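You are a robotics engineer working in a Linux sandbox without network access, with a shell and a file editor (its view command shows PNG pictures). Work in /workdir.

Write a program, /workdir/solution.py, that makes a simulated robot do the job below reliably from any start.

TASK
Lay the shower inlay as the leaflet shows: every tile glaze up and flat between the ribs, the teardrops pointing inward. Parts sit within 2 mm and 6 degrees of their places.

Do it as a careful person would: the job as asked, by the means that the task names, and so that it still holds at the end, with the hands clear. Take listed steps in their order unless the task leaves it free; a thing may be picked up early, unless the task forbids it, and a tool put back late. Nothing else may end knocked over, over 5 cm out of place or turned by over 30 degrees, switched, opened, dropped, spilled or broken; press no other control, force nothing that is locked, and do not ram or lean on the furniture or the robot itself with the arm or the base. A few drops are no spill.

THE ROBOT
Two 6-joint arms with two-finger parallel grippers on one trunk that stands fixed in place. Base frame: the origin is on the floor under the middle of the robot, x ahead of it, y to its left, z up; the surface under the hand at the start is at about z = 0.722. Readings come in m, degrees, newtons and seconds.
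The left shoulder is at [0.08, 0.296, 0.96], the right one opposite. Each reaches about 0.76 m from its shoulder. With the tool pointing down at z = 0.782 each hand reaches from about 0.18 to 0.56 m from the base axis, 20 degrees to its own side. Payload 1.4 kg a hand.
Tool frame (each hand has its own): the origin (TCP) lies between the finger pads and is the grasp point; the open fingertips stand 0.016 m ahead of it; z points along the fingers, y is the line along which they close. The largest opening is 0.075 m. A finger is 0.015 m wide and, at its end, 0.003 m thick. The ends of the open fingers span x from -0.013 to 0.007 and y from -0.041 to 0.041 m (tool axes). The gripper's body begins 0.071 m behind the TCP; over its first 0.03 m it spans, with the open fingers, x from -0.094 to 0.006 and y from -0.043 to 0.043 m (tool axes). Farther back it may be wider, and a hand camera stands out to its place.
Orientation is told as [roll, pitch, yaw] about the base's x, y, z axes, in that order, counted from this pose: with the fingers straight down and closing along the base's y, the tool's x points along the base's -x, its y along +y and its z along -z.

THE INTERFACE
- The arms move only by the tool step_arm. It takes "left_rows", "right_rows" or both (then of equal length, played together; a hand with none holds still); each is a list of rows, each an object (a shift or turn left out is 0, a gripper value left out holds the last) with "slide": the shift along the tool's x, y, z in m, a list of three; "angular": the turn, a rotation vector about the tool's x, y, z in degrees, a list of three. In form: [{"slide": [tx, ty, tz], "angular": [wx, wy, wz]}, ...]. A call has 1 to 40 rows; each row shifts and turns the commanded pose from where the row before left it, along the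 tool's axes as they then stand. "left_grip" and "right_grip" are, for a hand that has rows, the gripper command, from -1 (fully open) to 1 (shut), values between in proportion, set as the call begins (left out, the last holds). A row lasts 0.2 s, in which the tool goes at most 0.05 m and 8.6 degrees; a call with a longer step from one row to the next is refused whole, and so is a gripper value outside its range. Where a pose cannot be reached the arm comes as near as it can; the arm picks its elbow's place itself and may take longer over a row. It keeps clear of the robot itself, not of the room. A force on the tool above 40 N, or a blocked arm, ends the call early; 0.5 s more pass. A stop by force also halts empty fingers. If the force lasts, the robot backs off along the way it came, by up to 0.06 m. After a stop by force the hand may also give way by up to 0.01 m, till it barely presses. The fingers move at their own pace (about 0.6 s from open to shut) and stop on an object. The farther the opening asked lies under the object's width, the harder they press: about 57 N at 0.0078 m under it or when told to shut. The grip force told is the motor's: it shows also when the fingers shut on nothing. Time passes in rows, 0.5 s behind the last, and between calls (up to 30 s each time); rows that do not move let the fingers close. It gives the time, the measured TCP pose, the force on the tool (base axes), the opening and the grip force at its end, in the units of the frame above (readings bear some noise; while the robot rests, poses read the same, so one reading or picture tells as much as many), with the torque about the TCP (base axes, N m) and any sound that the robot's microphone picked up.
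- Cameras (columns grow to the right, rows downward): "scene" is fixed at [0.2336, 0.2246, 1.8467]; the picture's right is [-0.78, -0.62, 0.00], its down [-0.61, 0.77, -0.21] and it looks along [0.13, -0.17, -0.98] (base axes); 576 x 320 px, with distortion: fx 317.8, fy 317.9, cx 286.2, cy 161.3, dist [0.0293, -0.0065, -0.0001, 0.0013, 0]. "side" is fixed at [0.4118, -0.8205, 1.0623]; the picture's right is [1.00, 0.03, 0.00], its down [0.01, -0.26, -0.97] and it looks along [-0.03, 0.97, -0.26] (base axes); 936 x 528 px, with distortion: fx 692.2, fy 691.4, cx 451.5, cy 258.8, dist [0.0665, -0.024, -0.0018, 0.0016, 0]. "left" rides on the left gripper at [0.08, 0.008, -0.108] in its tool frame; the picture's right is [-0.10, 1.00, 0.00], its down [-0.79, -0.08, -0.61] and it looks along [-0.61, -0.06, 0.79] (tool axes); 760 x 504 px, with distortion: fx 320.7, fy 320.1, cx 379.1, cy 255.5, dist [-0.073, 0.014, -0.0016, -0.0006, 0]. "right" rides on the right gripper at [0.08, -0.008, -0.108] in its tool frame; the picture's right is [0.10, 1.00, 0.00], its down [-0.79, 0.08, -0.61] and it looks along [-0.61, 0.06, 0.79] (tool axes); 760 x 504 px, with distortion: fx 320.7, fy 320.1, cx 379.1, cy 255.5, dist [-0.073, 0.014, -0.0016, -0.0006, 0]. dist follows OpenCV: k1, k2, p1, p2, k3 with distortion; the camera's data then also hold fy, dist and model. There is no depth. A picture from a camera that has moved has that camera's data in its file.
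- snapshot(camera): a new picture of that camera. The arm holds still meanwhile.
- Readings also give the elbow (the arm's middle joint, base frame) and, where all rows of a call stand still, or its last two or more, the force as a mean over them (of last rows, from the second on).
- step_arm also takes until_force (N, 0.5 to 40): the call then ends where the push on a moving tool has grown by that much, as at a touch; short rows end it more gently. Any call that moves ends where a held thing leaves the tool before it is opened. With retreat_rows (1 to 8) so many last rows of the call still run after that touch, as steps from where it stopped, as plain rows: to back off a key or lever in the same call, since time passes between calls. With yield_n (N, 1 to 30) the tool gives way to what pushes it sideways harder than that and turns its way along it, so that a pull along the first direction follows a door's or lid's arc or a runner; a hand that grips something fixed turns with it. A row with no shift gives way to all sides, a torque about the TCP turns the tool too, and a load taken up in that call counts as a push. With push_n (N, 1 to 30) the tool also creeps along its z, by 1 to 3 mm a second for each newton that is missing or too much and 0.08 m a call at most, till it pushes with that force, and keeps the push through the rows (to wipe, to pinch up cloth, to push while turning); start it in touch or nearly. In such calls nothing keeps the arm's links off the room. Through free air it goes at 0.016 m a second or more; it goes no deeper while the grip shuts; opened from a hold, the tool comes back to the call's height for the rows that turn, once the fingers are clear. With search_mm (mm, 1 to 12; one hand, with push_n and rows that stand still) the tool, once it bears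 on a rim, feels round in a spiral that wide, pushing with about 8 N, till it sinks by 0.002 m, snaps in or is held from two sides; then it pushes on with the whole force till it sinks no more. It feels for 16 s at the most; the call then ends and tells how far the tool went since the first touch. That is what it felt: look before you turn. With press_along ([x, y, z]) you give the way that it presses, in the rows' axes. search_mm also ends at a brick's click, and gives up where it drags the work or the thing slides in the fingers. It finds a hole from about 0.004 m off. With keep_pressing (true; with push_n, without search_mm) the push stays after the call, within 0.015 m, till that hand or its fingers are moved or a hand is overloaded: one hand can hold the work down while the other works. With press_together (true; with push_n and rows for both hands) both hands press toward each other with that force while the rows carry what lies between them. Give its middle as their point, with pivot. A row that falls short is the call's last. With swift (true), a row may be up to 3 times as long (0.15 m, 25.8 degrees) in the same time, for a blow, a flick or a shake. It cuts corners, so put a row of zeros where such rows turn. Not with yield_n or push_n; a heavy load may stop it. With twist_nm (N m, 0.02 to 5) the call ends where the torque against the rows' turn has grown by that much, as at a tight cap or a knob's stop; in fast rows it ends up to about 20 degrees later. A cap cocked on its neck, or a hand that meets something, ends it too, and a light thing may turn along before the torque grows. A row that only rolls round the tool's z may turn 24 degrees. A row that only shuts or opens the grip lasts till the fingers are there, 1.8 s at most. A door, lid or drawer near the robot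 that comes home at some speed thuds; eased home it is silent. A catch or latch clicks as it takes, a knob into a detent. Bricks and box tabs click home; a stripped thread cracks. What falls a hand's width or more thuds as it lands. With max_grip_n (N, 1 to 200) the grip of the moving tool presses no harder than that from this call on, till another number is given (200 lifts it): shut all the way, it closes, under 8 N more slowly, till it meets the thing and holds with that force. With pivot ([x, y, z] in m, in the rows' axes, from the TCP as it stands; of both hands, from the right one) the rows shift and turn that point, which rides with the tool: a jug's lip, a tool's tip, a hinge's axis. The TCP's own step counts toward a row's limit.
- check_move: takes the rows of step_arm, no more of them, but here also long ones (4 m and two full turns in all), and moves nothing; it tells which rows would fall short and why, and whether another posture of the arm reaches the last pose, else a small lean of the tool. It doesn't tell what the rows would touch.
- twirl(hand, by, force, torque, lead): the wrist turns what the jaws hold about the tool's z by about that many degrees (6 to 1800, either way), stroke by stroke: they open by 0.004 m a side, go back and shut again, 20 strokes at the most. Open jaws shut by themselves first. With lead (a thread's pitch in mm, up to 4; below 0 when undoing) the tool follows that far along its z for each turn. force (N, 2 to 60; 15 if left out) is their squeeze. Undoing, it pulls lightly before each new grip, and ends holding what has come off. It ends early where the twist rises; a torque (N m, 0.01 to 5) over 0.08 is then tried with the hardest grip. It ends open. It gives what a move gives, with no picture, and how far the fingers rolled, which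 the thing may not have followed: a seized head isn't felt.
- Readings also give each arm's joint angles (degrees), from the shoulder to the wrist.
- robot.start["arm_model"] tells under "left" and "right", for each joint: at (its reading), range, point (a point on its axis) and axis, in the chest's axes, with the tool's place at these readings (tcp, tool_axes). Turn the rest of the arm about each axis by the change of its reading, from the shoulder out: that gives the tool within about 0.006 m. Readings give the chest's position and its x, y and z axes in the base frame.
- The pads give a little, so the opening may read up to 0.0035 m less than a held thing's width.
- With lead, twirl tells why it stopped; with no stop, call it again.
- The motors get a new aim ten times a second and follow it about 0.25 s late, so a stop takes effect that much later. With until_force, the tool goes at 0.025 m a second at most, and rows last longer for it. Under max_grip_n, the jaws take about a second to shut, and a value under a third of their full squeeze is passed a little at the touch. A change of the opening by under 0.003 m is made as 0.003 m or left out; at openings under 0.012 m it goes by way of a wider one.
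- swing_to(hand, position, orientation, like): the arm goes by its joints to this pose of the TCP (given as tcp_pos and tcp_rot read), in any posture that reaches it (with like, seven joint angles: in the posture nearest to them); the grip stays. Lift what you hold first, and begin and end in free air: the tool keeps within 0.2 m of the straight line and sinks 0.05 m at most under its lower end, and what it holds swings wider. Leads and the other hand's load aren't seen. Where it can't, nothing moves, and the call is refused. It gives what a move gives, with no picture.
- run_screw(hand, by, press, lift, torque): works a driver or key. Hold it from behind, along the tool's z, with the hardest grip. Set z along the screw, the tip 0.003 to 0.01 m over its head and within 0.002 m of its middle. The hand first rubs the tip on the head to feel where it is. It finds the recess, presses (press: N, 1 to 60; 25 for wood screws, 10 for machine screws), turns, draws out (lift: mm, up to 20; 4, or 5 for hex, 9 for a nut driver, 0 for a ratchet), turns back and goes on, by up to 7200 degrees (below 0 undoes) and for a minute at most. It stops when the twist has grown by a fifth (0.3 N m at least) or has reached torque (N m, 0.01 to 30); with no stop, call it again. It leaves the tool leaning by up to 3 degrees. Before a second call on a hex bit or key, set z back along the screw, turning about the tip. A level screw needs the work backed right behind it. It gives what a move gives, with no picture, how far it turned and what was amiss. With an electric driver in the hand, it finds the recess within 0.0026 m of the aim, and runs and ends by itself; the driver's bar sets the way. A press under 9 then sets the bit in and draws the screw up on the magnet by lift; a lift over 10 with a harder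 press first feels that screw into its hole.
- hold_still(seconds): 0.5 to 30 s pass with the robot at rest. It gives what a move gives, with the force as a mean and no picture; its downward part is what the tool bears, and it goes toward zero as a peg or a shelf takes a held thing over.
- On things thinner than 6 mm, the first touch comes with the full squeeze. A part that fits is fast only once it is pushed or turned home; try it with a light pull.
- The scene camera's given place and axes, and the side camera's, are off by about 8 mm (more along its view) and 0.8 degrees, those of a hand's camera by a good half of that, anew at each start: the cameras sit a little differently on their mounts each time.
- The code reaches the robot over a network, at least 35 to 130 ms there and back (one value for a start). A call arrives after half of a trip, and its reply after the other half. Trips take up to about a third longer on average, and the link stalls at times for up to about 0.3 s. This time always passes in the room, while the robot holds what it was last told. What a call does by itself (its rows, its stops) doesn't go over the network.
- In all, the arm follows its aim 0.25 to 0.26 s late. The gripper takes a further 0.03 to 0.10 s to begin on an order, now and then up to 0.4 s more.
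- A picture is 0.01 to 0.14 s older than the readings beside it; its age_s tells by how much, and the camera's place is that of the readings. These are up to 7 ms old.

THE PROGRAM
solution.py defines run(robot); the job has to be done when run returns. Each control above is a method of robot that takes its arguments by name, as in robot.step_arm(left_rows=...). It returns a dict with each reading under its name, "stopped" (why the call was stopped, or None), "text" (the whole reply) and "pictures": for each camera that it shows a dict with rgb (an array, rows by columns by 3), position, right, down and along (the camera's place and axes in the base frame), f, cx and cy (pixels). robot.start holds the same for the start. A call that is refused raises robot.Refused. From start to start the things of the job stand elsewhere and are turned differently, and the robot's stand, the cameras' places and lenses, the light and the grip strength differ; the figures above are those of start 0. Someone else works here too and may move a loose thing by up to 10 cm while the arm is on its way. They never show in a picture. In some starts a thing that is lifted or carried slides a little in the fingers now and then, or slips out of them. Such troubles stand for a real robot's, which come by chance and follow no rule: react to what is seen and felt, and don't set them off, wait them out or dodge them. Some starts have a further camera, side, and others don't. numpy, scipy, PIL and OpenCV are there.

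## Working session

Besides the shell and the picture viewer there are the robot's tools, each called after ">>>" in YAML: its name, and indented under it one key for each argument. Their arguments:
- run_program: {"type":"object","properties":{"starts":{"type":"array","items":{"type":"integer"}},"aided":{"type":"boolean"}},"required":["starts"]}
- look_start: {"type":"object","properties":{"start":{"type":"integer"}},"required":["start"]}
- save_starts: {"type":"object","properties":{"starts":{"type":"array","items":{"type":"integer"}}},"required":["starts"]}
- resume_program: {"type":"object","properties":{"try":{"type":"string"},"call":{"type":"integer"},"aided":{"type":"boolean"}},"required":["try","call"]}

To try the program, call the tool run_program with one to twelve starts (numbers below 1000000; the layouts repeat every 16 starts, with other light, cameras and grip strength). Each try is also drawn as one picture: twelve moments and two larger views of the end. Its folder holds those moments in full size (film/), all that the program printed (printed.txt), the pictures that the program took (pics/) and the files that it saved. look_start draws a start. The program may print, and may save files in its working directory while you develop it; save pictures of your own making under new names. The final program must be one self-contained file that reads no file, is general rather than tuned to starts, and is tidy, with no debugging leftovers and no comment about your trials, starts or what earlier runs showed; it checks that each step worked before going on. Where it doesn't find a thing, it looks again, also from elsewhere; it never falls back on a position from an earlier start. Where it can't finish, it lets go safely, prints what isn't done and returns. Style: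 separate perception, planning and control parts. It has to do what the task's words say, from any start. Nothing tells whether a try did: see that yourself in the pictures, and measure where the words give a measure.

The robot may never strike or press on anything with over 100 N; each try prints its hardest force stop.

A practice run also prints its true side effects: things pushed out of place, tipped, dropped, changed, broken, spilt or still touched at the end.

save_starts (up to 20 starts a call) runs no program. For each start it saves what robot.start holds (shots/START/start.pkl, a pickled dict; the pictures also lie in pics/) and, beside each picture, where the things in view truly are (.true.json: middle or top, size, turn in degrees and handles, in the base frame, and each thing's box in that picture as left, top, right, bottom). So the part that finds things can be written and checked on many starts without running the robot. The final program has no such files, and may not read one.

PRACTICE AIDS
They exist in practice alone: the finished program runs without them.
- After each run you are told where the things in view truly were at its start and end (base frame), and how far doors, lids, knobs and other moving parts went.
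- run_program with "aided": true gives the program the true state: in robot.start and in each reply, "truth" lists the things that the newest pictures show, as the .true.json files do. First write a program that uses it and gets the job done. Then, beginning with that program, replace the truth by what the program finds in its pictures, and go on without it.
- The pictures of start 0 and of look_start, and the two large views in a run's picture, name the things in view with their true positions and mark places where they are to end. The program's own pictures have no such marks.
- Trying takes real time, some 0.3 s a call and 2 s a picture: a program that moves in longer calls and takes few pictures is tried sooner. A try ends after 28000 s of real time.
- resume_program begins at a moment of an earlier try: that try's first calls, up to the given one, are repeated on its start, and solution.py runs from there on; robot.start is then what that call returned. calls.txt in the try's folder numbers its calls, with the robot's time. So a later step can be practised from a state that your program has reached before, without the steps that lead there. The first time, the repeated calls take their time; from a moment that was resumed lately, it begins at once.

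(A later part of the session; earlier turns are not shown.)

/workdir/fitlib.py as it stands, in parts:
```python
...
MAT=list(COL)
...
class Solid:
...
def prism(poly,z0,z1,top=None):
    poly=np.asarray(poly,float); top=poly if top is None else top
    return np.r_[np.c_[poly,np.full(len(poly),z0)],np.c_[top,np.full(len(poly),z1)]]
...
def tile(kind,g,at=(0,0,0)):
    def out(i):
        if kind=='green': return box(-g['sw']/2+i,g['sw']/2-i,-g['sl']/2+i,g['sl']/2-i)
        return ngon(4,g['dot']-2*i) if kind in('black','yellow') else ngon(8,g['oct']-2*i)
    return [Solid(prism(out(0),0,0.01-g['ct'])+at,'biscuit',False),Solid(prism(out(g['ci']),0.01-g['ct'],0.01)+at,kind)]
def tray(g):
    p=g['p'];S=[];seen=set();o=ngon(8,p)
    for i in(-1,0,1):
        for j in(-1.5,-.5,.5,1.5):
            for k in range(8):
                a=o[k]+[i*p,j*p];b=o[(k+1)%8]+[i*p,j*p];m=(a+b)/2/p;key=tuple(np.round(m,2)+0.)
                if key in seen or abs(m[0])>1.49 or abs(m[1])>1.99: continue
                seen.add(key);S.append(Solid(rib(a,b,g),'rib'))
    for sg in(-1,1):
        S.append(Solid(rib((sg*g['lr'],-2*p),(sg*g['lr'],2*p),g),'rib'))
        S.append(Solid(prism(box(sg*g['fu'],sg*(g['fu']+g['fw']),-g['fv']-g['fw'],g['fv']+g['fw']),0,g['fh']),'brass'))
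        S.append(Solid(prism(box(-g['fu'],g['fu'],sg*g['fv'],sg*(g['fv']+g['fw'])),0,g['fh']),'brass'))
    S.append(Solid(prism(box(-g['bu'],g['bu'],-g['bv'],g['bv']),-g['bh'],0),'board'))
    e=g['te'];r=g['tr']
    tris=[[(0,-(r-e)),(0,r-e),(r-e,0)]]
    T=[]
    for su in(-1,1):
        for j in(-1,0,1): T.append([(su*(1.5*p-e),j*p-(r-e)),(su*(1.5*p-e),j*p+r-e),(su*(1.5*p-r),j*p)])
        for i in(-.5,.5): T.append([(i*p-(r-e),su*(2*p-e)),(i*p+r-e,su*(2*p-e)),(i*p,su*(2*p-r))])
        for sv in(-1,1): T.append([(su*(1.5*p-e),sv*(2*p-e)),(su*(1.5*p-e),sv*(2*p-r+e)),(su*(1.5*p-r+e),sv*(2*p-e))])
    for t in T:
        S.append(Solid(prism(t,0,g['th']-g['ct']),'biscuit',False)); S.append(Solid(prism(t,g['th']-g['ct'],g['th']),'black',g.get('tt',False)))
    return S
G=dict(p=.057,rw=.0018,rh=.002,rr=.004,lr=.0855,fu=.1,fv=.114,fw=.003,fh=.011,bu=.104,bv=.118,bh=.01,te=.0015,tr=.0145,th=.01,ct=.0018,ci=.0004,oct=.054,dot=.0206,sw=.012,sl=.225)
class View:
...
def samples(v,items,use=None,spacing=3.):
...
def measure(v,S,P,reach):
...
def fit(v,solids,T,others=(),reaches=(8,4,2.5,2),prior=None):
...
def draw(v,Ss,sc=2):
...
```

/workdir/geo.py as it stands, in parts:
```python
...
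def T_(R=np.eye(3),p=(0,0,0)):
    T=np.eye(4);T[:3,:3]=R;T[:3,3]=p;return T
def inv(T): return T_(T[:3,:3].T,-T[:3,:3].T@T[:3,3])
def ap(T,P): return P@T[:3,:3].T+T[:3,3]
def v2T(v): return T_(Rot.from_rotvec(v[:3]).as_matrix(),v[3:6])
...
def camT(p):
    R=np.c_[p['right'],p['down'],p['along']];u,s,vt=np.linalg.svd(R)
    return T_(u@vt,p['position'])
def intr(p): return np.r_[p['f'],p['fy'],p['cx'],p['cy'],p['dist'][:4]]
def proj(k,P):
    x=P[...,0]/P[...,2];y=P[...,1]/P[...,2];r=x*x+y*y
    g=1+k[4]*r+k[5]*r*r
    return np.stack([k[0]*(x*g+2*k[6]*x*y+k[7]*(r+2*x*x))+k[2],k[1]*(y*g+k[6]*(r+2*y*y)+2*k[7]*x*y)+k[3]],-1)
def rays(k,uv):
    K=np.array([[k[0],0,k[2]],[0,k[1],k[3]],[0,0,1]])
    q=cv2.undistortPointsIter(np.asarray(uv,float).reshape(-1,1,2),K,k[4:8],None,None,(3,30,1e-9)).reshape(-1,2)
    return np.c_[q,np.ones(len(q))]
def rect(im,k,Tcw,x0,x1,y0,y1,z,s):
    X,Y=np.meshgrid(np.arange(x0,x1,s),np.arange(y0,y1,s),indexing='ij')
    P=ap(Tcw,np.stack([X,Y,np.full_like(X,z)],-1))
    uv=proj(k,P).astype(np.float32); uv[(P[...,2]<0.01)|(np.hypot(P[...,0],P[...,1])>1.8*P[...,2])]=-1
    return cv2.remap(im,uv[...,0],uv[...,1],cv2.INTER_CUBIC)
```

View /workdir/tmp/a.png

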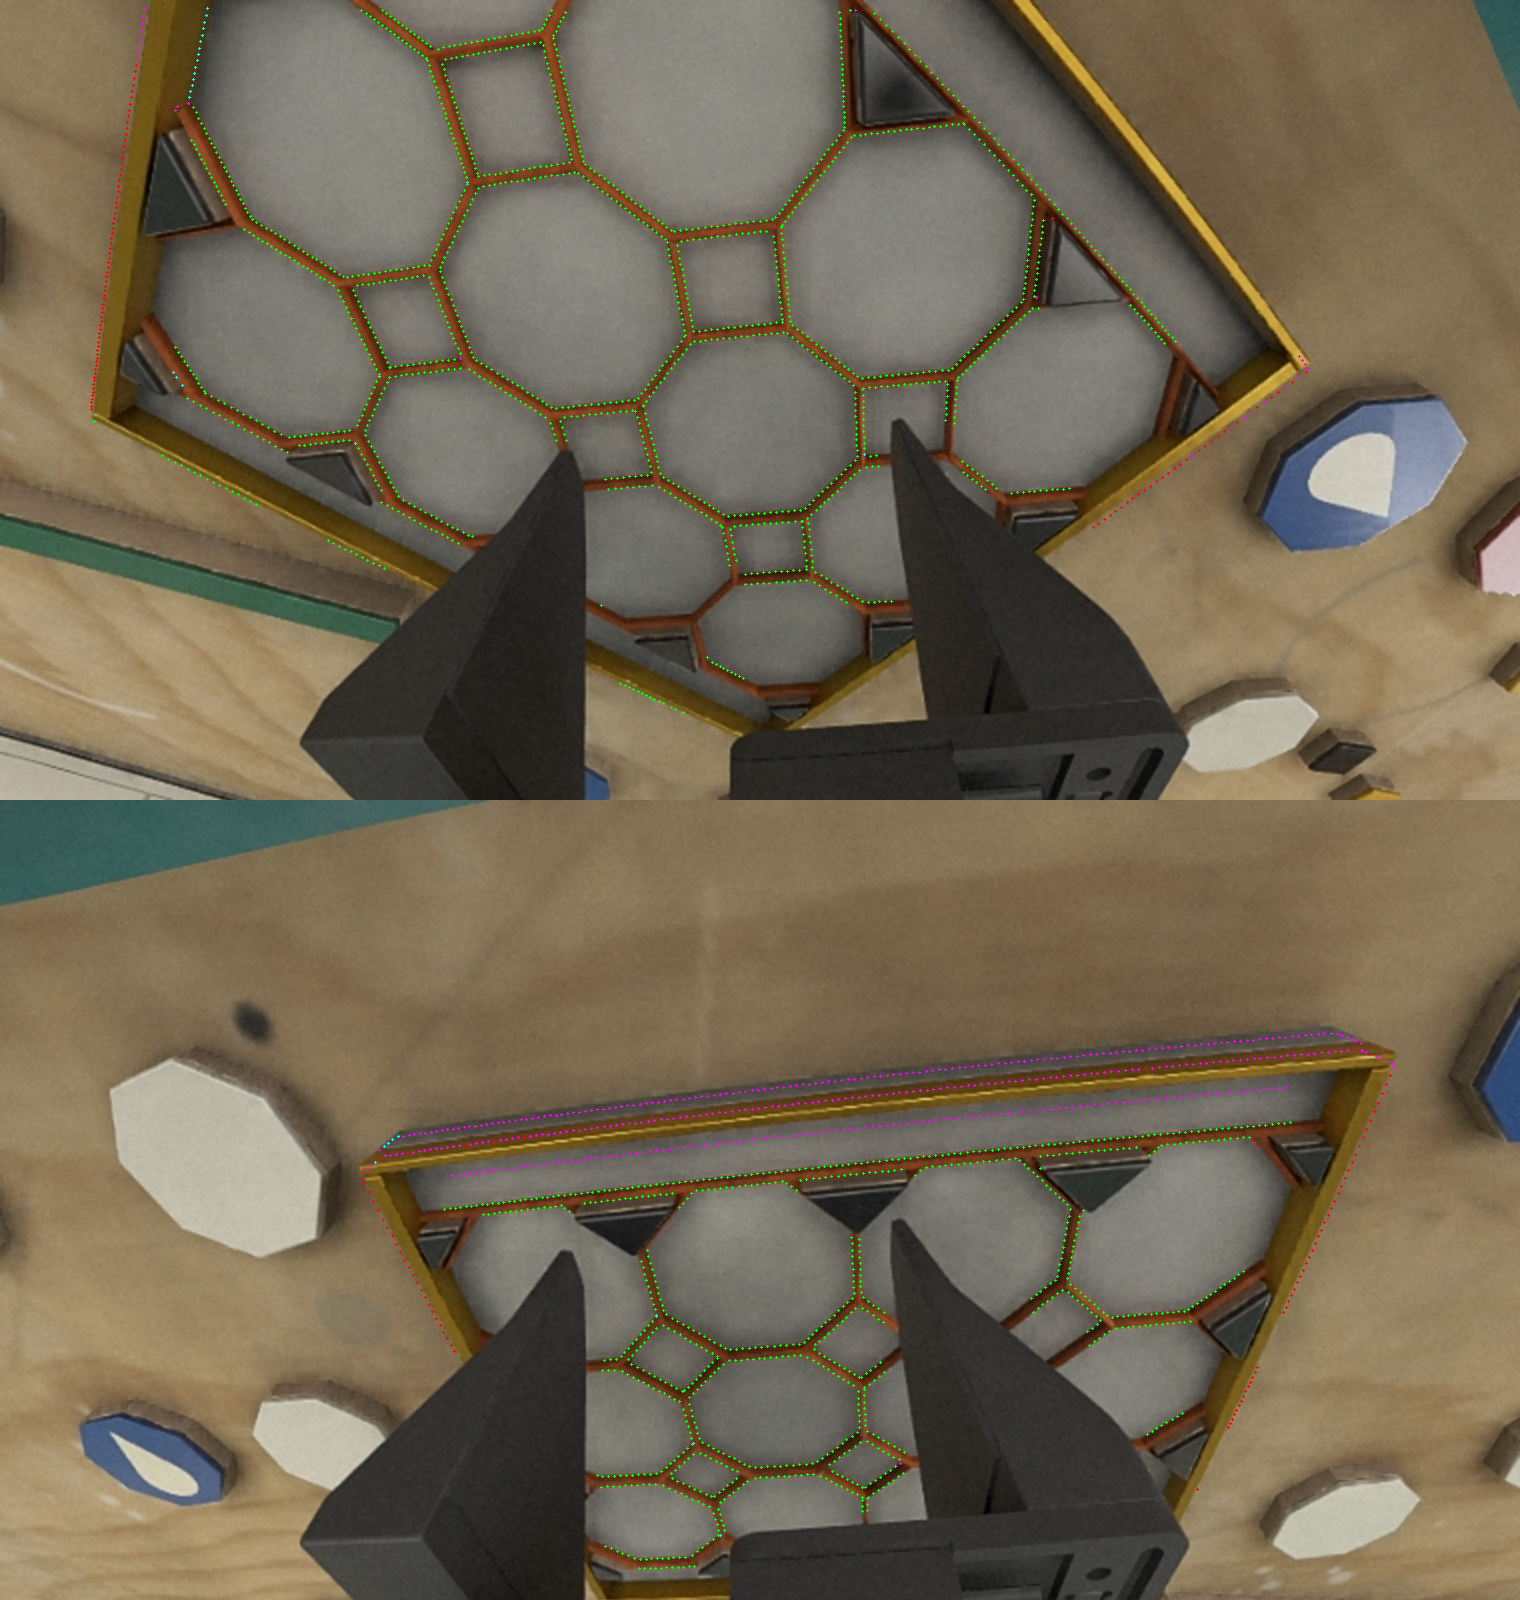

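```bash
cd /workdir; cat > t2.py <<'EOF'
from fitlib import *
import json,time,sys
from scipy.optimize import least_squares
from scipy.sparse import lil_matrix
log=pickle.load(open('runs/004_start0/log.pkl','rb'));log5=pickle.load(open('runs/005_start0/log.pkl','rb'))
def blk(v):
    g=cv2.GaussianBlur(v.rgb.max(2),(0,0),1)<75
    g[:205]=0
    g=cv2.morphologyEx(g.astype(np.uint8),cv2.MORPH_OPEN,np.ones((5,5)))
    n,l=cv2.connectedComponents(g);m=(l==l[480,380]).astype(np.uint8); v.block=cv2.dilate(m,np.ones((11,11)))
VT=pickle.load(open('tmp/v4.pkl','rb'))
g=dict(G);g.update(fu=.1005,fv=.114,fw=.003,fh=.009,bu=.1035,bv=.117,bh=.012,tt=True)
for v,T in VT: blk(v)
Ts=[T for v,T in VT];Vs=[v for v,T in VT]
Tt=T_(Rot.from_euler('z',1.1,degrees=True).as_matrix(),[0.398,0.140,0.732])
for i in (0,1,2,13):
    v=View(log5[i][1]['pictures']['left']);blk(v)
    W=VT[2][0].T@VT[2][1]
    r=[fit(v,tray(g),inv(v.T)@T_(p=(dx,dy,0))@W,reaches=(14,10,8,6,4,2.5,2)) for dx,dy in ((0,0),(-.006,0),(.006,0),(0,.006),(0,-.006))]
    T,s=max(r,key=lambda a:a[1]['score']);print(i,s['score']);Vs.append(v);Ts.append(T)
truth=json.load(open('shots/0/pics/000_scene.true.json'))['things']
kinds=[{'tea':'blue','whi':'white','red':'red','bla':'black','yel':'yellow'}[t['name'][:3]] for t in truth]
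poses=[]
for t in truth:
    p=ap(inv(Tt),np.array(t['centre']));poses.append([p[0],p[1],np.radians(t['yaw']-1.1)])
kinds+=['green','green'];poses+=[[0,0,0],[0,0,0]]
def tT(q,g): return T_(Rot.from_euler('z',q[2]).as_matrix(),[q[0],q[1],-g['bh']])
def scene(g,poses):
    S=[(s,np.eye(4)) for s in tray(g)];own=[-1]*len(S)
    for j,(k,q) in enumerate(zip(kinds,poses)): S+=[(s,tT(q,g)) for s in tile(k,g)];own+=[j,j]
    return S,np.array(own)
# strips from clicks
def hit(vi,uv,z):
    d=rays(Vs[vi].k,[uv])[0];Ti=inv(Ts[vi]);d=Ti[:3,:3]@d;return Ti[:3,3]+d*(z-Ti[2,3])/d[2]
a,b=hit(8,(616,245),-.002),hit(8,(610,403),-.002);print('strip',a,b,np.linalg.norm(a-b));d=b-a;poses[16]=[*((a+b)/2)[:2],np.arctan2(-d[0],d[1])]
a,b=hit(9,(683,243),-.002),hit(0,(697,313),-.002);print('strip',a,b,np.linalg.norm(a-b));d=b-a;poses[17]=[*((a+b)/2)[:2],np.arctan2(-d[0],d[1])]
poses=np.array(poses)
keys=['p','rw','rh','rr','lr','fu','fv','fw','fh','bu','bv','bh','te','tr','th','ct','ci','dot','sw','sl']
k0=Vs[0].k.copy();dk=np.zeros(8)
for rnd,reach in enumerate((10,8,6,5,4,3,2.5,2,2,2)):
    S,own=scene(g,poses);M=[]
    for v,T in zip(Vs,Ts):
        s=samples(v,[(a,T@b) for a,b in S]);s['q'],s['nn'],s['w']=measure(v,s,s['P'],reach);M.append(s)
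    start=np.cumsum([0]+[len(a.V) for a,b in S])
    def verts(g,poses): return np.concatenate([ap(b,a.V) for a,b in scene(g,poses)[0]])
    def res(V,Ts,k,only=None):
        o=[]
        for j,(s,T) in enumerate(zip(M,Ts)):
            A=V[start[s['i']]+s['a']];B=V[start[s['i']]+s['b']];s['B']=A+s['t'][:,None]*(B-A)
            o.append(((s['q']-proj(k,ap(T,s['B'])))*s['nn']).sum(1))
        return np.concatenate(o)
    V=verts(g,poses);k=k0+dk;r0=res(V,Ts,k);J=[];h=1e-6
    for key in keys: J.append((res(verts({**g,key:g[key]+h},poses),Ts,k)-r0)/h)
    ow=np.concatenate([own[s['i']] for s in M]);vi=np.concatenate([np.full(len(s['i']),j) for j,s in enumerate(M)])
    for a in range(3):
        d=(res(verts(g,poses+np.eye(3)[a]*h),Ts,k)-r0)/h
        J+=[d*(ow==j) for j in range(len(poses))]
    for a in range(6):
        d=(res(V,[T@v2T(np.eye(6)[a]*h) for T in Ts],k)-r0)/h
        J+=[d*(vi==j) for j in range(len(Ts))]
    freek=len(sys.argv)>1 and rnd>5
    for a in range(8): J.append((res(V,Ts,k+np.eye(8)[a]*1e-4)-r0)/1e-4*freek)
    J=np.array(J).T;w=np.concatenate([s['w'] for s in M]);x=np.zeros(J.shape[1])
    reg=np.r_[np.full(len(keys),1e5),np.full(J.shape[1]-len(keys),1e-2)]
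    for it in range(6):
        e=r0+J@x;W=w/(1+(e/max(.3,reach*.6*.7**it))**2);x=-np.linalg.solve(J.T@(J*W[:,None])+np.diag(reg),J.T@(W*r0))
    for j,key in enumerate(keys): g[key]+=x[j]
    g['rh']=max(g['rh'],2e-4);g['rr']=max(g['rr'],g['rh']+1e-4)
    n=len(keys);poses=poses+x[n:n+3*len(poses)].reshape(3,-1).T;n+=3*len(poses)
    Ts=[T@v2T(d) for T,d in zip(Ts,x[n:n+6*len(Ts)].reshape(6,-1).T)];dk+=x[-8:]
    for v in Vs: v.k=k0+dk
    print(rnd,np.median(np.abs(e)).round(3),{k:round(float(g[k])*1e3,2) for k in keys})
print(dk.round(4))
e=res(verts(g,poses),Ts,k0+dk);mi=np.concatenate([s['mi'] for s in M]);mo=np.concatenate([s['mo'] for s in M])
for a,b in sorted(set(zip(mi,mo))):
    m=(mi==a)&(mo==b)
    if m.sum()>40: print(MAT[a],MAT[b],m.sum(),'w',w[m].mean().round(2),'med',np.median(e[m]).round(2),'mad',np.median(np.abs(e[m]-np.median(e[m]))).round(2))
for j,s in enumerate(M): s['e']=e[vi==j]
for j in range(len(M)): cv2.imwrite(f'tmp/f{j}.png',draw(Vs[j],[(Ts[j],M[j])]))
pickle.dump((g,poses,kinds,Vs,Ts),open('tmp/ba.pkl','wb'))
A=poses[:16,:2];B=np.array([t['centre'][:2] for t in truth]);m=cv2.estimateAffinePartial2D(A[:12]*1e3,B[:12]*1e3,ransacReprojThreshold=10)[0];print(m,np.hypot(*m[0,:2]));print((A*1e3@m[:,:2].T+m[:,2]-B*1e3).round(1).tolist())
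EOF
OMP_NUM_THREADS=1 python3 t2.py
```

```text
0 0.7733460068702698
1 0.7511289715766907
2 0.7305578589439392
13 0.7059008479118347
strip [ 0.14619302 -0.02345315 -0.002     ] [ 0.22306108 -0.24514384 -0.002     ] 0.23463900700037998
strip [ 0.17600878  0.15108909 -0.002     ] [ 0.23003617  0.37371697 -0.002     ] 0.22908978860665621
0 0.21 {'p': 55.75, 'rw': 1.7, 'rh': 2.63, 'rr': 4.18, 'lr': 83.56, 'fu': 99.97, 'fv': 112.36, 'fw': 2.35, 'fh': 9.38, 'bu': 102.44, 'bv': 115.21, 'bh': 11.91, 'te': 0.75, 'tr': 14.84, 'th': 8.72, 'ct': 0.66, 'ci': 1.1, 'dot': 21.72, 'sw': 17.57, 'sl': 232.88}
1 0.19 {'p': 57.03, 'rw': 1.73, 'rh': 2.74, 'rr': 4.23, 'lr': 85.51, 'fu': 102.28, 'fv': 115.0, 'fw': 2.4, 'fh': 9.56, 'bu': 104.87, 'bv': 117.84, 'bh': 12.29, 'te': 0.69, 'tr': 15.11, 'th': 8.87, 'ct': 0.65, 'ci': 0.33, 'dot': 21.91, 'sw': 16.87, 'sl': 237.42}
2 0.187 {'p': 57.79, 'rw': 1.76, 'rh': 2.76, 'rr': 4.27, 'lr': 86.64, 'fu': 103.64, 'fv': 116.56, 'fw': 2.41, 'fh': 9.67, 'bu': 106.33, 'bv': 119.47, 'bh': 12.19, 'te': 0.68, 'tr': 15.16, 'th': 9.01, 'ct': 0.73, 'ci': 0.03, 'dot': 21.11, 'sw': 16.15, 'sl': 239.8}
3 0.179 {'p': 58.42, 'rw': 1.78, 'rh': 2.76, 'rr': 4.3, 'lr': 87.59, 'fu': 104.78, 'fv': 117.86, 'fw': 2.43, 'fh': 9.76, 'bu': 107.49, 'bv': 120.77, 'bh': 12.33, 'te': 0.65, 'tr': 15.25, 'th': 9.07, 'ct': 0.72, 'ci': -0.29, 'dot': 20.74, 'sw': 15.75, 'sl': 242.14}
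4 0.174 {'p': 58.85, 'rw': 1.8, 'rh': 2.76, 'rr': 4.32, 'lr': 88.24, 'fu': 105.56, 'fv': 118.76, 'fw': 2.43, 'fh': 9.8, 'bu': 108.29, 'bv': 121.68, 'bh': 12.39, 'te': 0.63, 'tr': 15.21, 'th': 9.14, 'ct': 0.82, 'ci': -0.48, 'dot': 20.46, 'sw': 15.4, 'sl': 243.89}
5 0.169 {'p': 59.15, 'rw': 1.82, 'rh': 2.75, 'rr': 4.33, 'lr': 88.69, 'fu': 106.11, 'fv': 119.41, 'fw': 2.42, 'fh': 9.83, 'bu': 108.85, 'bv': 122.32, 'bh': 12.43, 'te': 0.58, 'tr': 15.23, 'th': 9.16, 'ct': 0.85, 'ci': -0.61, 'dot': 20.32, 'sw': 15.18, 'sl': 244.98}
6 0.164 {'p': 59.43, 'rw': 1.83, 'rh': 2.75, 'rr': 4.34, 'lr': 89.12, 'fu': 106.63, 'fv': 120.01, 'fw': 2.43, 'fh': 9.87, 'bu': 109.39, 'bv': 122.93, 'bh': 12.45, 'te': 0.56, 'tr': 15.28, 'th': 9.2, 'ct': 0.88, 'ci': -0.73, 'dot': 20.12, 'sw': 14.97, 'sl': 245.88}
7 0.161 {'p': 59.66, 'rw': 1.84, 'rh': 2.76, 'rr': 4.36, 'lr': 89.46, 'fu': 107.04, 'fv': 120.48, 'fw': 2.42, 'fh': 9.89, 'bu': 109.81, 'bv': 123.42, 'bh': 12.45, 'te': 0.54, 'tr': 15.33, 'th': 9.23, 'ct': 0.88, 'ci': -0.83, 'dot': 20.02, 'sw': 14.84, 'sl': 246.81}
8 0.161 {'p': 59.89, 'rw': 1.85, 'rh': 2.77, 'rr': 4.37, 'lr': 89.8, 'fu': 107.45, 'fv': 120.95, 'fw': 2.43, 'fh': 9.93, 'bu': 110.24, 'bv': 123.9, 'bh': 12.47, 'te': 0.53, 'tr': 15.4, 'th': 9.26, 'ct': 0.87, 'ci': -0.94, 'dot': 19.91, 'sw': 14.69, 'sl': 247.6}
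9 0.16 {'p': 60.09, 'rw': 1.85, 'rh': 2.78, 'rr': 4.39, 'lr': 90.1, 'fu': 107.82, 'fv': 121.36, 'fw': 2.44, 'fh': 9.96, 'bu': 110.63, 'bv': 124.34, 'bh': 12.46, 'te': 0.54, 'tr': 15.44, 'th': 9.3, 'ct': 0.89, 'ci': -1.02, 'dot': 19.82, 'sw': 14.57, 'sl': 248.31}
[0. 0. 0. 0. 0. 0. 0. 0.]
board wood 854 w 0.67 med 0.01 mad 0.19
rib board 16690 w 0.97 med -0.0 mad 0.1
rib brass 61 w 0.25 med 0.28 mad 0.43
rib biscuit 1657 w 0.93 med 0.19 mad 0.16
rib black 56 w 0.23 med 0.38 mad 0.61
brass wood 2841 w 1.0 med 0.02 mad 0.16
brass board 3339 w 0.8 med -0.04 mad 0.3
brass biscuit 91 w 0.96 med 0.29 mad 0.19
white wood 1431 w 1.0 med -0.16 mad 0.18
white biscuit 1221 w 1.0 med -0.2 mad 0.19
red wood 524 w 0.93 med 0.2 mad 0.22
red biscuit 244 w 0.91 med 0.48 mad 0.41
blue wood 807 w 0.97 med 0.16 mad 0.25
blue biscuit 481 w 0.9 med 0.58 mad 0.34
green wood 794 w 0.84 med 0.02 mad 0.54
green biscuit 787 w 0.87 med -0.08 mad 0.44
black wood 163 w 0.99 med 0.12 mad 0.18
black board 843 w 0.69 med -0.49 mad 0.69
black rib 463 w 0.63 med -0.01 mad 0.4
black brass 681 w 0.91 med 0.13 mad 0.19
black biscuit 1736 w 0.86 med 0.0 mad 0.47
yellow wood 76 w 0.96 med -0.07 mad 0.11
yellow biscuit 62 w 0.98 med -0.23 mad 0.35
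[[ 9.50611336e-01 -6.31872961e-04  4.00132511e+02]
 [ 6.31872961e-04  9.50611336e-01  1.39668204e+02]] 0.9506115458863926
[[1.0, 1.8], [0.4, -1.1], [0.1, 0.3], [-0.2, -0.4], [-0.2, -1.5], [-0.8, 0.3], [-0.4, 0.4], [-0.3, -1.2], [-0.6, 0.2], [0.5, 0.0], [0.4, 0.5], [0.0, 0.7], [1.2, 2.0], [-0.4, -0.2], [0.8, 1.4], [-0.9, -0.5]]
```

```bash
cd /workdir; sed -i "s/^keys=\['p',/keys=[/" t2.py; OMP_NUM_THREADS=1 python3 t2.py | tail -28 | cut -c1-330;  OMP_NUM_THREADS=1 python3 t2.py 1 | grep -A1 '^9' 
```

```text
9 0.161 {'rw': 1.76, 'rh': 2.63, 'rr': 4.16, 'lr': 85.47, 'fu': 102.27, 'fv': 115.12, 'fw': 2.31, 'fh': 9.45, 'bu': 104.82, 'bv': 117.79, 'bh': 12.16, 'te': 0.52, 'tr': 14.6, 'th': 8.85, 'ct': 0.98, 'ci': 0.48, 'dot': 21.53, 'sw': 16.52, 'sl': 238.08}
[0. 0. 0. 0. 0. 0. 0. 0.]
board wood 850 w 0.67 med -0.0 mad 0.21
rib board 16716 w 0.97 med -0.0 mad 0.1
rib brass 63 w 0.25 med 0.27 mad 0.38
rib biscuit 1651 w 0.93 med 0.19 mad 0.15
rib black 70 w 0.29 med -0.23 mad 0.79
brass wood 2820 w 1.0 med 0.02 mad 0.16
brass board 3340 w 0.8 med -0.04 mad 0.31
brass biscuit 110 w 0.96 med 0.28 mad 0.21
white wood 1188 w 1.0 med -0.25 mad 0.17
white biscuit 1359 w 1.0 med -0.2 mad 0.22
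red wood 366 w 0.92 med 0.25 mad 0.2
red biscuit 335 w 0.92 med 0.33 mad 0.27
blue wood 647 w 0.97 med 0.24 mad 0.23
blue biscuit 621 w 0.92 med 0.45 mad 0.33
green wood 771 w 0.85 med 0.02 mad 0.47
green biscuit 808 w 0.86 med -0.08 mad 0.42
black wood 143 w 1.0 med 0.14 mad 0.2
black board 837 w 0.69 med -0.48 mad 0.69
black rib 458 w 0.62 med 0.03 mad 0.4
black brass 687 w 0.9 med 0.11 mad 0.19
black biscuit 1747 w 0.86 med -0.0 mad 0.42
yellow wood 67 w 0.97 med -0.07 mad 0.1
yellow biscuit 69 w 0.95 med -0.36 mad 0.43
[[ 1.00256589e+00 -5.45919716e-04  4.00231566e+02]
 [ 5.45919716e-04  1.00256589e+00  1.39680949e+02]] 1.0025660368656617
[[0.9, 1.7], [0.4, -1.2], [0.1, 0.2], [-0.3, -0.4], [-0.0, -1.5], [-0.8, 0.4], [-0.4, 0.4], [-0.2, -1.1], [-0.6, 0.2], [0.6, -0.0], [0.3, 0.5], [0.0, 0.7], [1.2, 2.0], [-0.5, -0.4], [0.7, 2.2], [-0.9, -0.6]]
9 0.155 {'rw': 1.76, 'rh': 2.6, 'rr': 4.12, 'lr': 85.48, 'fu': 102.26, 'fv': 115.0, 'fw': 2.33, 'fh': 9.43, 'bu': 104.9, 'bv': 117.75, 'bh': 12.04, 'te': 0.57, 'tr': 14.62, 'th': 8.79, 'ct': 0.97, 'ci': 0.49, 'dot': 21.55, 'sw': 16.56, 'sl': 238.37}
[-4.0785e+00 -3.5246e+00 -5.7030e-01 -4.5587e+00  1.6000e-03 -6.0000e-04
```

View /workdir/tmp/f8.png

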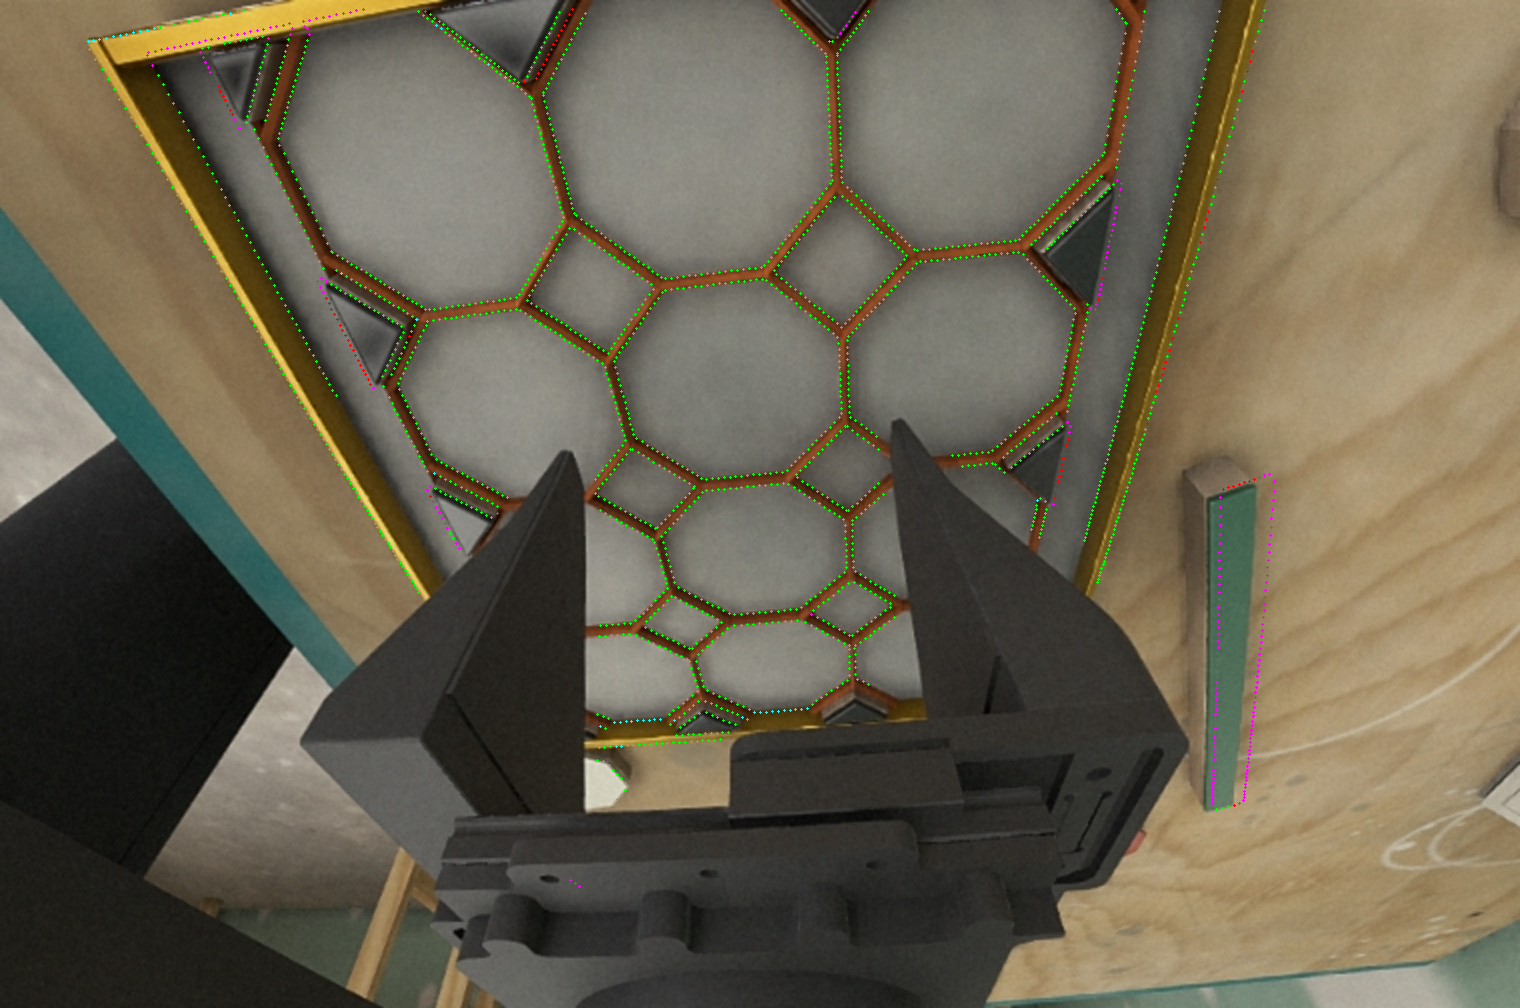

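```bash
cd /workdir; python3 - <<'EOF'
import re
s=open('fitlib.py').read()
s=s.replace("    return [Solid(prism(out(0),0,0.01-g['ct'])+at,'biscuit',False),Solid(prism(out(g['ci']),0.01-g['ct'],0.01)+at,kind)]",
"    h=g['sh'] if kind=='green' else g['oh']\n    return [Solid(prism(out(0),0,h-g['ct'])+at,'biscuit',False),Solid(prism(out(g['ci']),h-g['ct'],h)+at,kind)]")
s=s.replace("sw=.012,sl=.225","sw=.014,sl=.227,sh=.014,oh=.01,tc=.0012")
s=s.replace("g['th']-g['ct']","g['th']-g['tc']")
open('fitlib.py','w').write(s)
s=open('t2.py').read()
s=s.replace("fu=.1005,fv=.114,fw=.003,fh=.009,bu=.1035,bv=.117,bh=.012","rw=.00176,rh=.0026,rr=.0041,fu=.1023,fv=.115,fw=.0023,fh=.0094,bu=.1048,bv=.1178,bh=.012,te=.0018,tr=.0146,th=.0095,ct=.001,ci=.0005,dot=.0213")
s=s.replace("-.002)",".002)").replace("'sw','sl']","'sw','sl','sh','oh','tc']").replace("(10,8,6,5,4,3,2.5,2,2,2)","(6,5,4,4,3,3,2.5,2,2,2,2,2)").replace("rnd>5","rnd>2")
s=s.replace("poses=np.array(poses)","poses=np.array(poses)\nVs=[Vs[i] for i in range(len(Vs))]")
open('t2.py','w').write(s)
EOF
OMP_NUM_THREADS=1 python3 t2.py 1 | grep -v '^[0-9] ' | cut -c1-400
```

```text
13 0.8597748875617981
strip [ 0.14260451 -0.01994609  0.002     ] [ 0.2173836 -0.2356121  0.002    ] 0.22826243542341967
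strip [0.17285226 0.14961336 0.002     ] [0.2248247  0.36823232 0.002     ] 0.2247117770930346
10 0.138 {'rw': 1.77, 'rh': 2.6, 'rr': 4.15, 'lr': 85.48, 'fu': 102.28, 'fv': 115.07, 'fw': 2.31, 'fh': 9.45, 'bu': 105.2, 'bv': 118.23, 'bh': 11.14, 'te': 0.64, 'tr': 14.31, 'th': 9.09, 'ct': 0.62, 'ci': 0.37, 'dot': 21.72, 'sw': 15.88, 'sl': 228.3, 'sh': 14.49, 'oh': 8.71, 'tc': 1.73}
11 0.137 {'rw': 1.77, 'rh': 2.6, 'rr': 4.15, 'lr': 85.48, 'fu': 102.28, 'fv': 115.07, 'fw': 2.31, 'fh': 9.45, 'bu': 105.2, 'bv': 118.23, 'bh': 11.14, 'te': 0.64, 'tr': 14.31, 'th': 9.09, 'ct': 0.62, 'ci': 0.37, 'dot': 21.72, 'sw': 15.88, 'sl': 228.3, 'sh': 14.49, 'oh': 8.71, 'tc': 1.73}
[-2.0997e+00 -2.2203e+00 -2.8710e-01 -1.8991e+00  5.0000e-04 -3.0000e-04
  1.0000e-04  1.0000e-04]
board wood 891 w 0.64 med 0.03 mad 0.17
rib board 16802 w 0.97 med -0.0 mad 0.09
rib brass 78 w 0.26 med 0.29 mad 0.4
rib biscuit 1510 w 0.95 med 0.2 mad 0.13
brass wood 2826 w 1.0 med 0.02 mad 0.14
brass board 3373 w 0.81 med -0.03 mad 0.29
brass biscuit 109 w 0.96 med 0.31 mad 0.16
white wood 1217 w 1.0 med -0.12 mad 0.1
white biscuit 1357 w 1.0 med -0.14 mad 0.16
red wood 378 w 0.92 med 0.41 mad 0.31
red biscuit 317 w 0.92 med 0.32 mad 0.29
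blue wood 650 w 0.97 med 0.2 mad 0.28
blue biscuit 602 w 0.92 med 0.49 mad 0.39
green wood 766 w 0.99 med 0.07 mad 0.13
green biscuit 807 w 0.99 med 0.05 mad 0.17
black wood 145 w 0.99 med 0.13 mad 0.22
black board 796 w 0.68 med -0.45 mad 0.71
black rib 428 w 0.63 med 0.28 mad 0.36
black brass 684 w 0.9 med 0.01 mad 0.17
black biscuit 1666 w 0.87 med -0.03 mad 0.24
yellow wood 71 w 0.96 med -0.01 mad 0.12
yellow biscuit 70 w 0.94 med -0.28 mad 0.51
[[ 1.00231429e+00 -5.37853484e-04  4.00136415e+02]
 [ 5.37853484e-04  1.00231429e+00  1.39758076e+02]] 1.002314438812759
[[0.9, 1.9], [0.5, -1.1], [0.2, 0.3], [-0.3, -0.4], [-0.2, -1.5], [-0.9, 0.5], [-0.4, 0.3], [-0.2, -1.2], [-0.5, 0.1], [0.5, 0.1], [0.3, 0.5], [0.1, 0.4], [1.3, 2.0], [-0.2, -0.0], [0.6, 2.2], [-0.8, -0.4]]
```

View /workdir/tmp/f6.png

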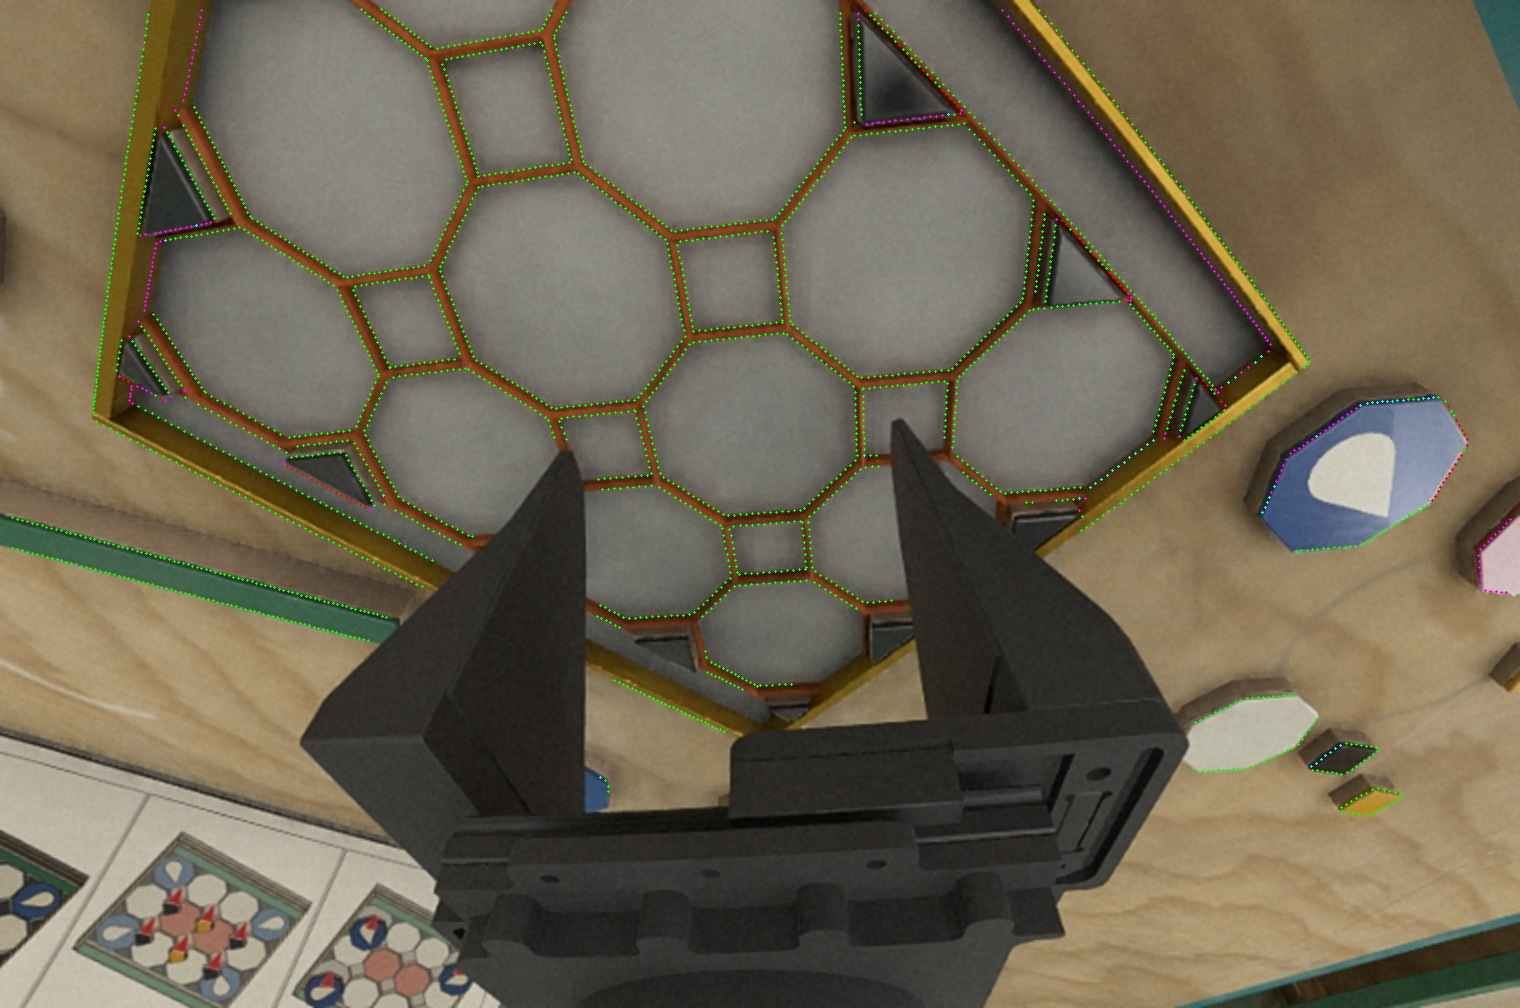

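```bash
cd /workdir; python3 -c "
from geo import *
log=pickle.load(open('runs/005_start0/log.pkl','rb'))
print([l[0] for l in log])
g=lambda im:(255*np.clip(im/160.,0,1)**0.7).astype(np.uint8)
ims=[l[1]['pictures']['left']['rgb'][...,::-1].copy() for l in log]
a=cv2.resize(g(ims[-1][190:504,140:610]),None,fx=3.6,fy=3.6,interpolation=cv2.INTER_CUBIC)
def z(im,x,y): return cv2.resize(g(im[y:y+60,x:x+47]),None,fx=9,fy=9,interpolation=cv2.INTER_CUBIC)
st=pickle.load(open('shots/2/start.pkl','rb'))['pictures']['right']['rgb'][...,::-1]
b=np.hstack([z(ims[8],255,218),z(ims[8],435,203),z(st,265,215),z(st,445,228)])
cv2.imwrite('tmp/a.png',np.vstack([a,b]))
"
```

```text
[0, 1, 2, 3, 4, 5, 6, 7, 8, 9, 10, 11, 12, 13, 'shut', 'down8', 'down9', 'down10', 'up', 'grip0.8', 'grip0.6', 'grip0.45', 'grip0.2', 'grip0', 'grip-0.2', 'grip-0.45', 'grip-0.7', 'grip-1']
```

View /workdir/tmp/a.png

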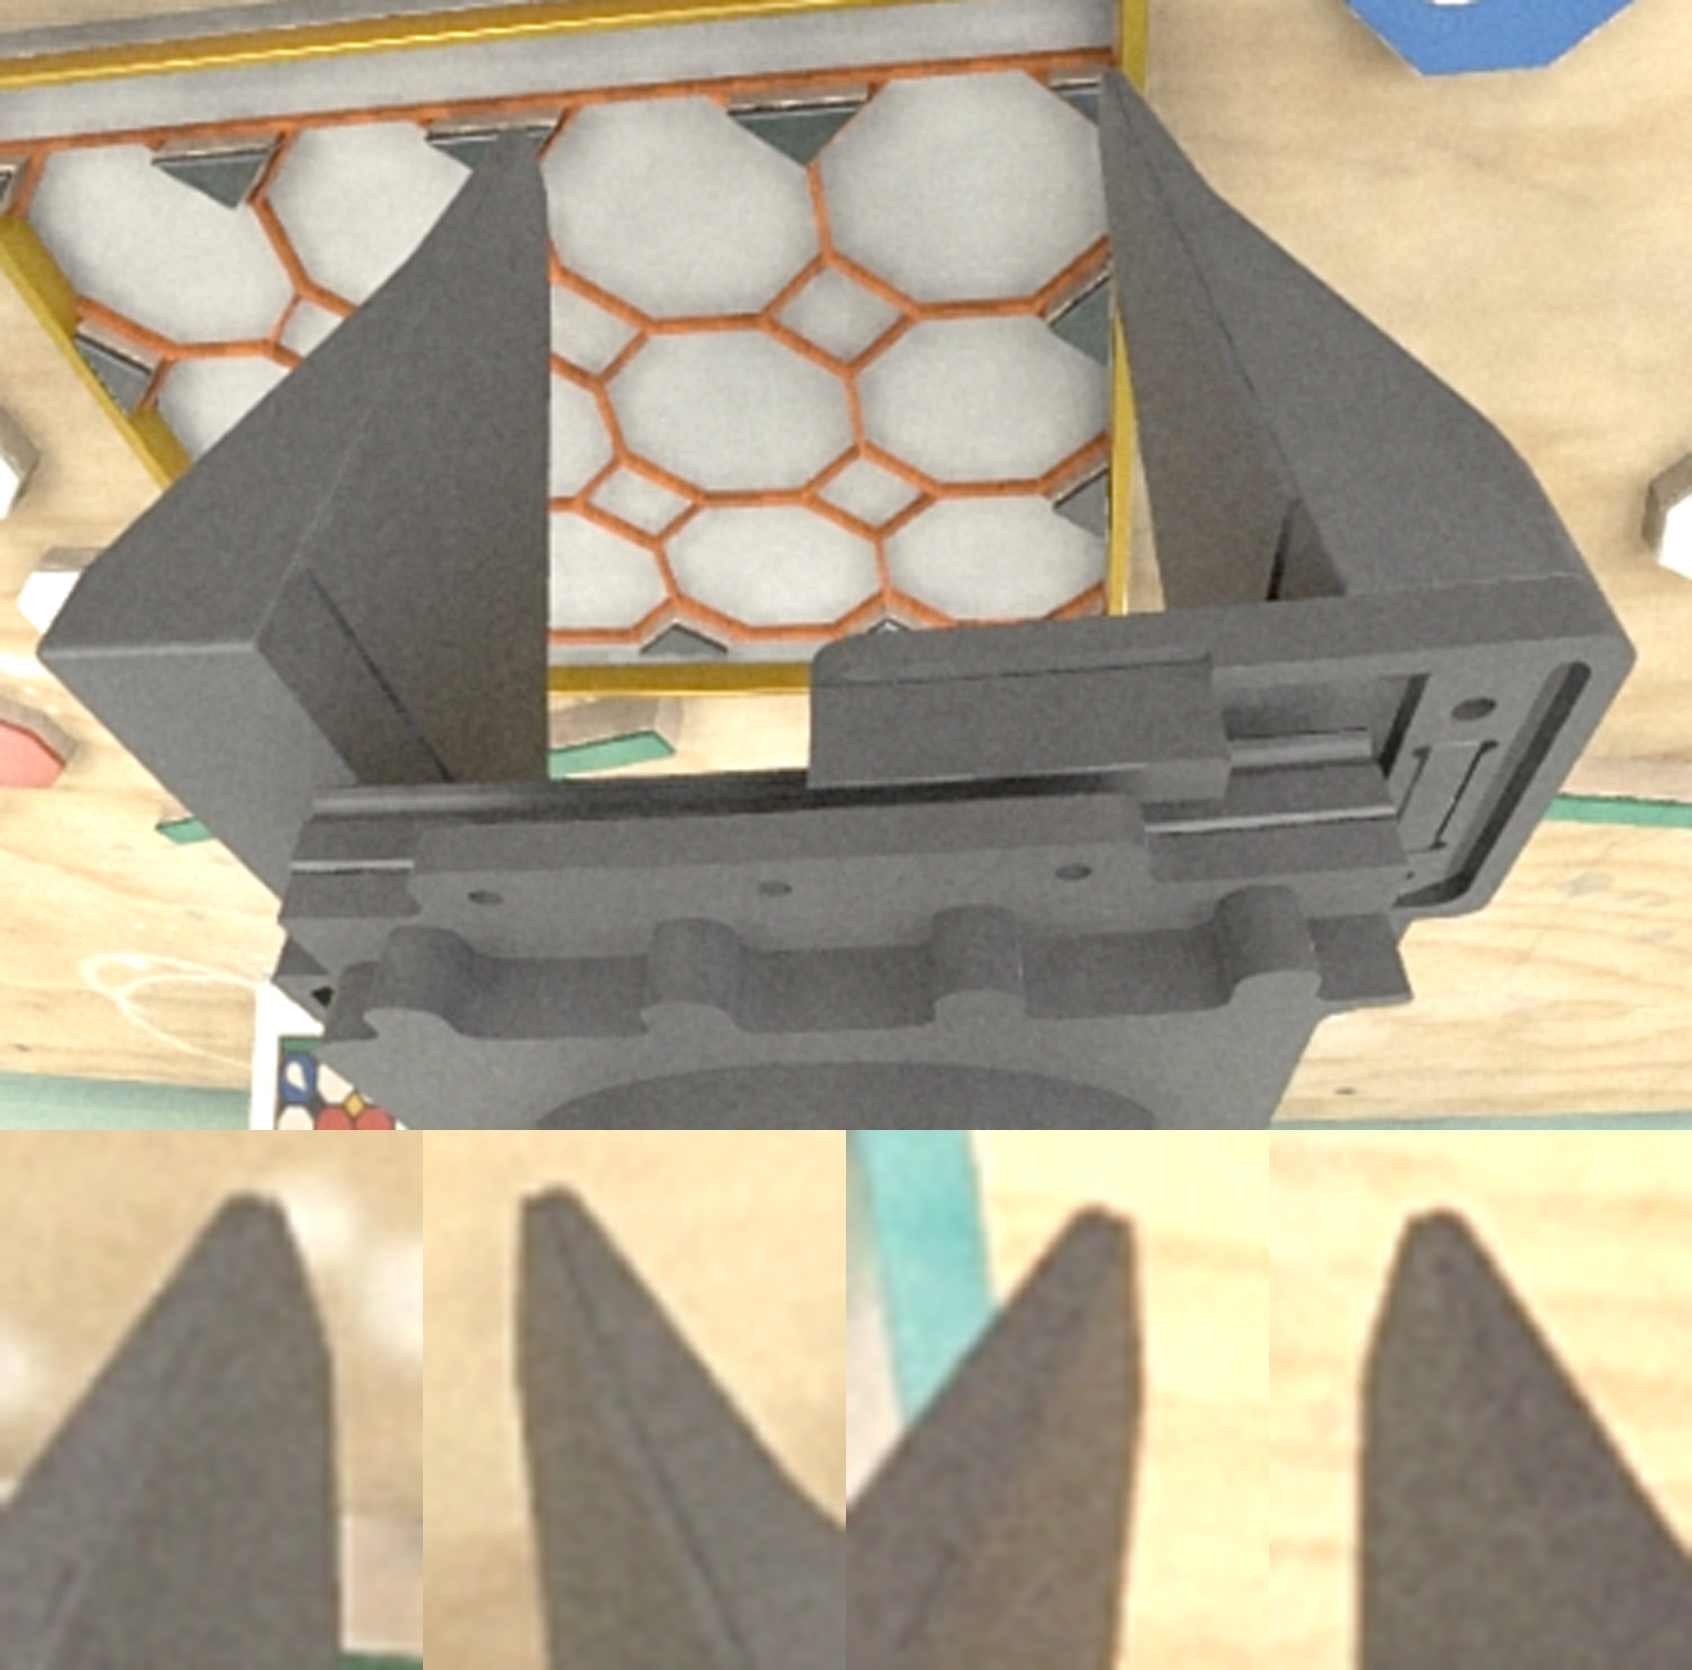

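```bash
cd /workdir; cat > t3.py <<'EOF'
from fitlib import *
import json
o=[]
for i in range(16):
    st=pickle.load(open(f'shots/{i}/start.pkl','rb'));p=st['pictures']['scene']
    if i in (8,15): p=st['pictures']['side'] if i==8 else p
    s=0.0022
    im=rect(p['rgb'][...,::-1].copy(),intr(p),inv(camT(p)),0.1,0.9,-0.55,0.65,0.735,s)
    for y in(.3,-.3):
        for r in(.5,.55,.6,.65): cv2.circle(im,(int((y+.55)/s),int((.06-.1)/s)),int(r/s),(255,0,0) if y>0 else (0,0,255),1)
    for x in(.5,.6,.7): cv2.line(im,(0,int((x-.1)/s)),(20,int((x-.1)/s)),(0,0,0),2)
    im=cv2.rotate(im,cv2.ROTATE_180);cv2.putText(im,str(i),(5,25),0,1,(0,255,255),2);o.append(im)
cv2.imwrite('tmp/a.png',np.vstack([np.hstack(o[i*3:i*3+3]) for i in range(3)]))
cv2.imwrite('tmp/b.png',np.vstack([np.hstack((o+o)[i*3:i*3+3]) for i in range(3,6)]))
EOF
python3 t3.py
```

```text
(no output)
```

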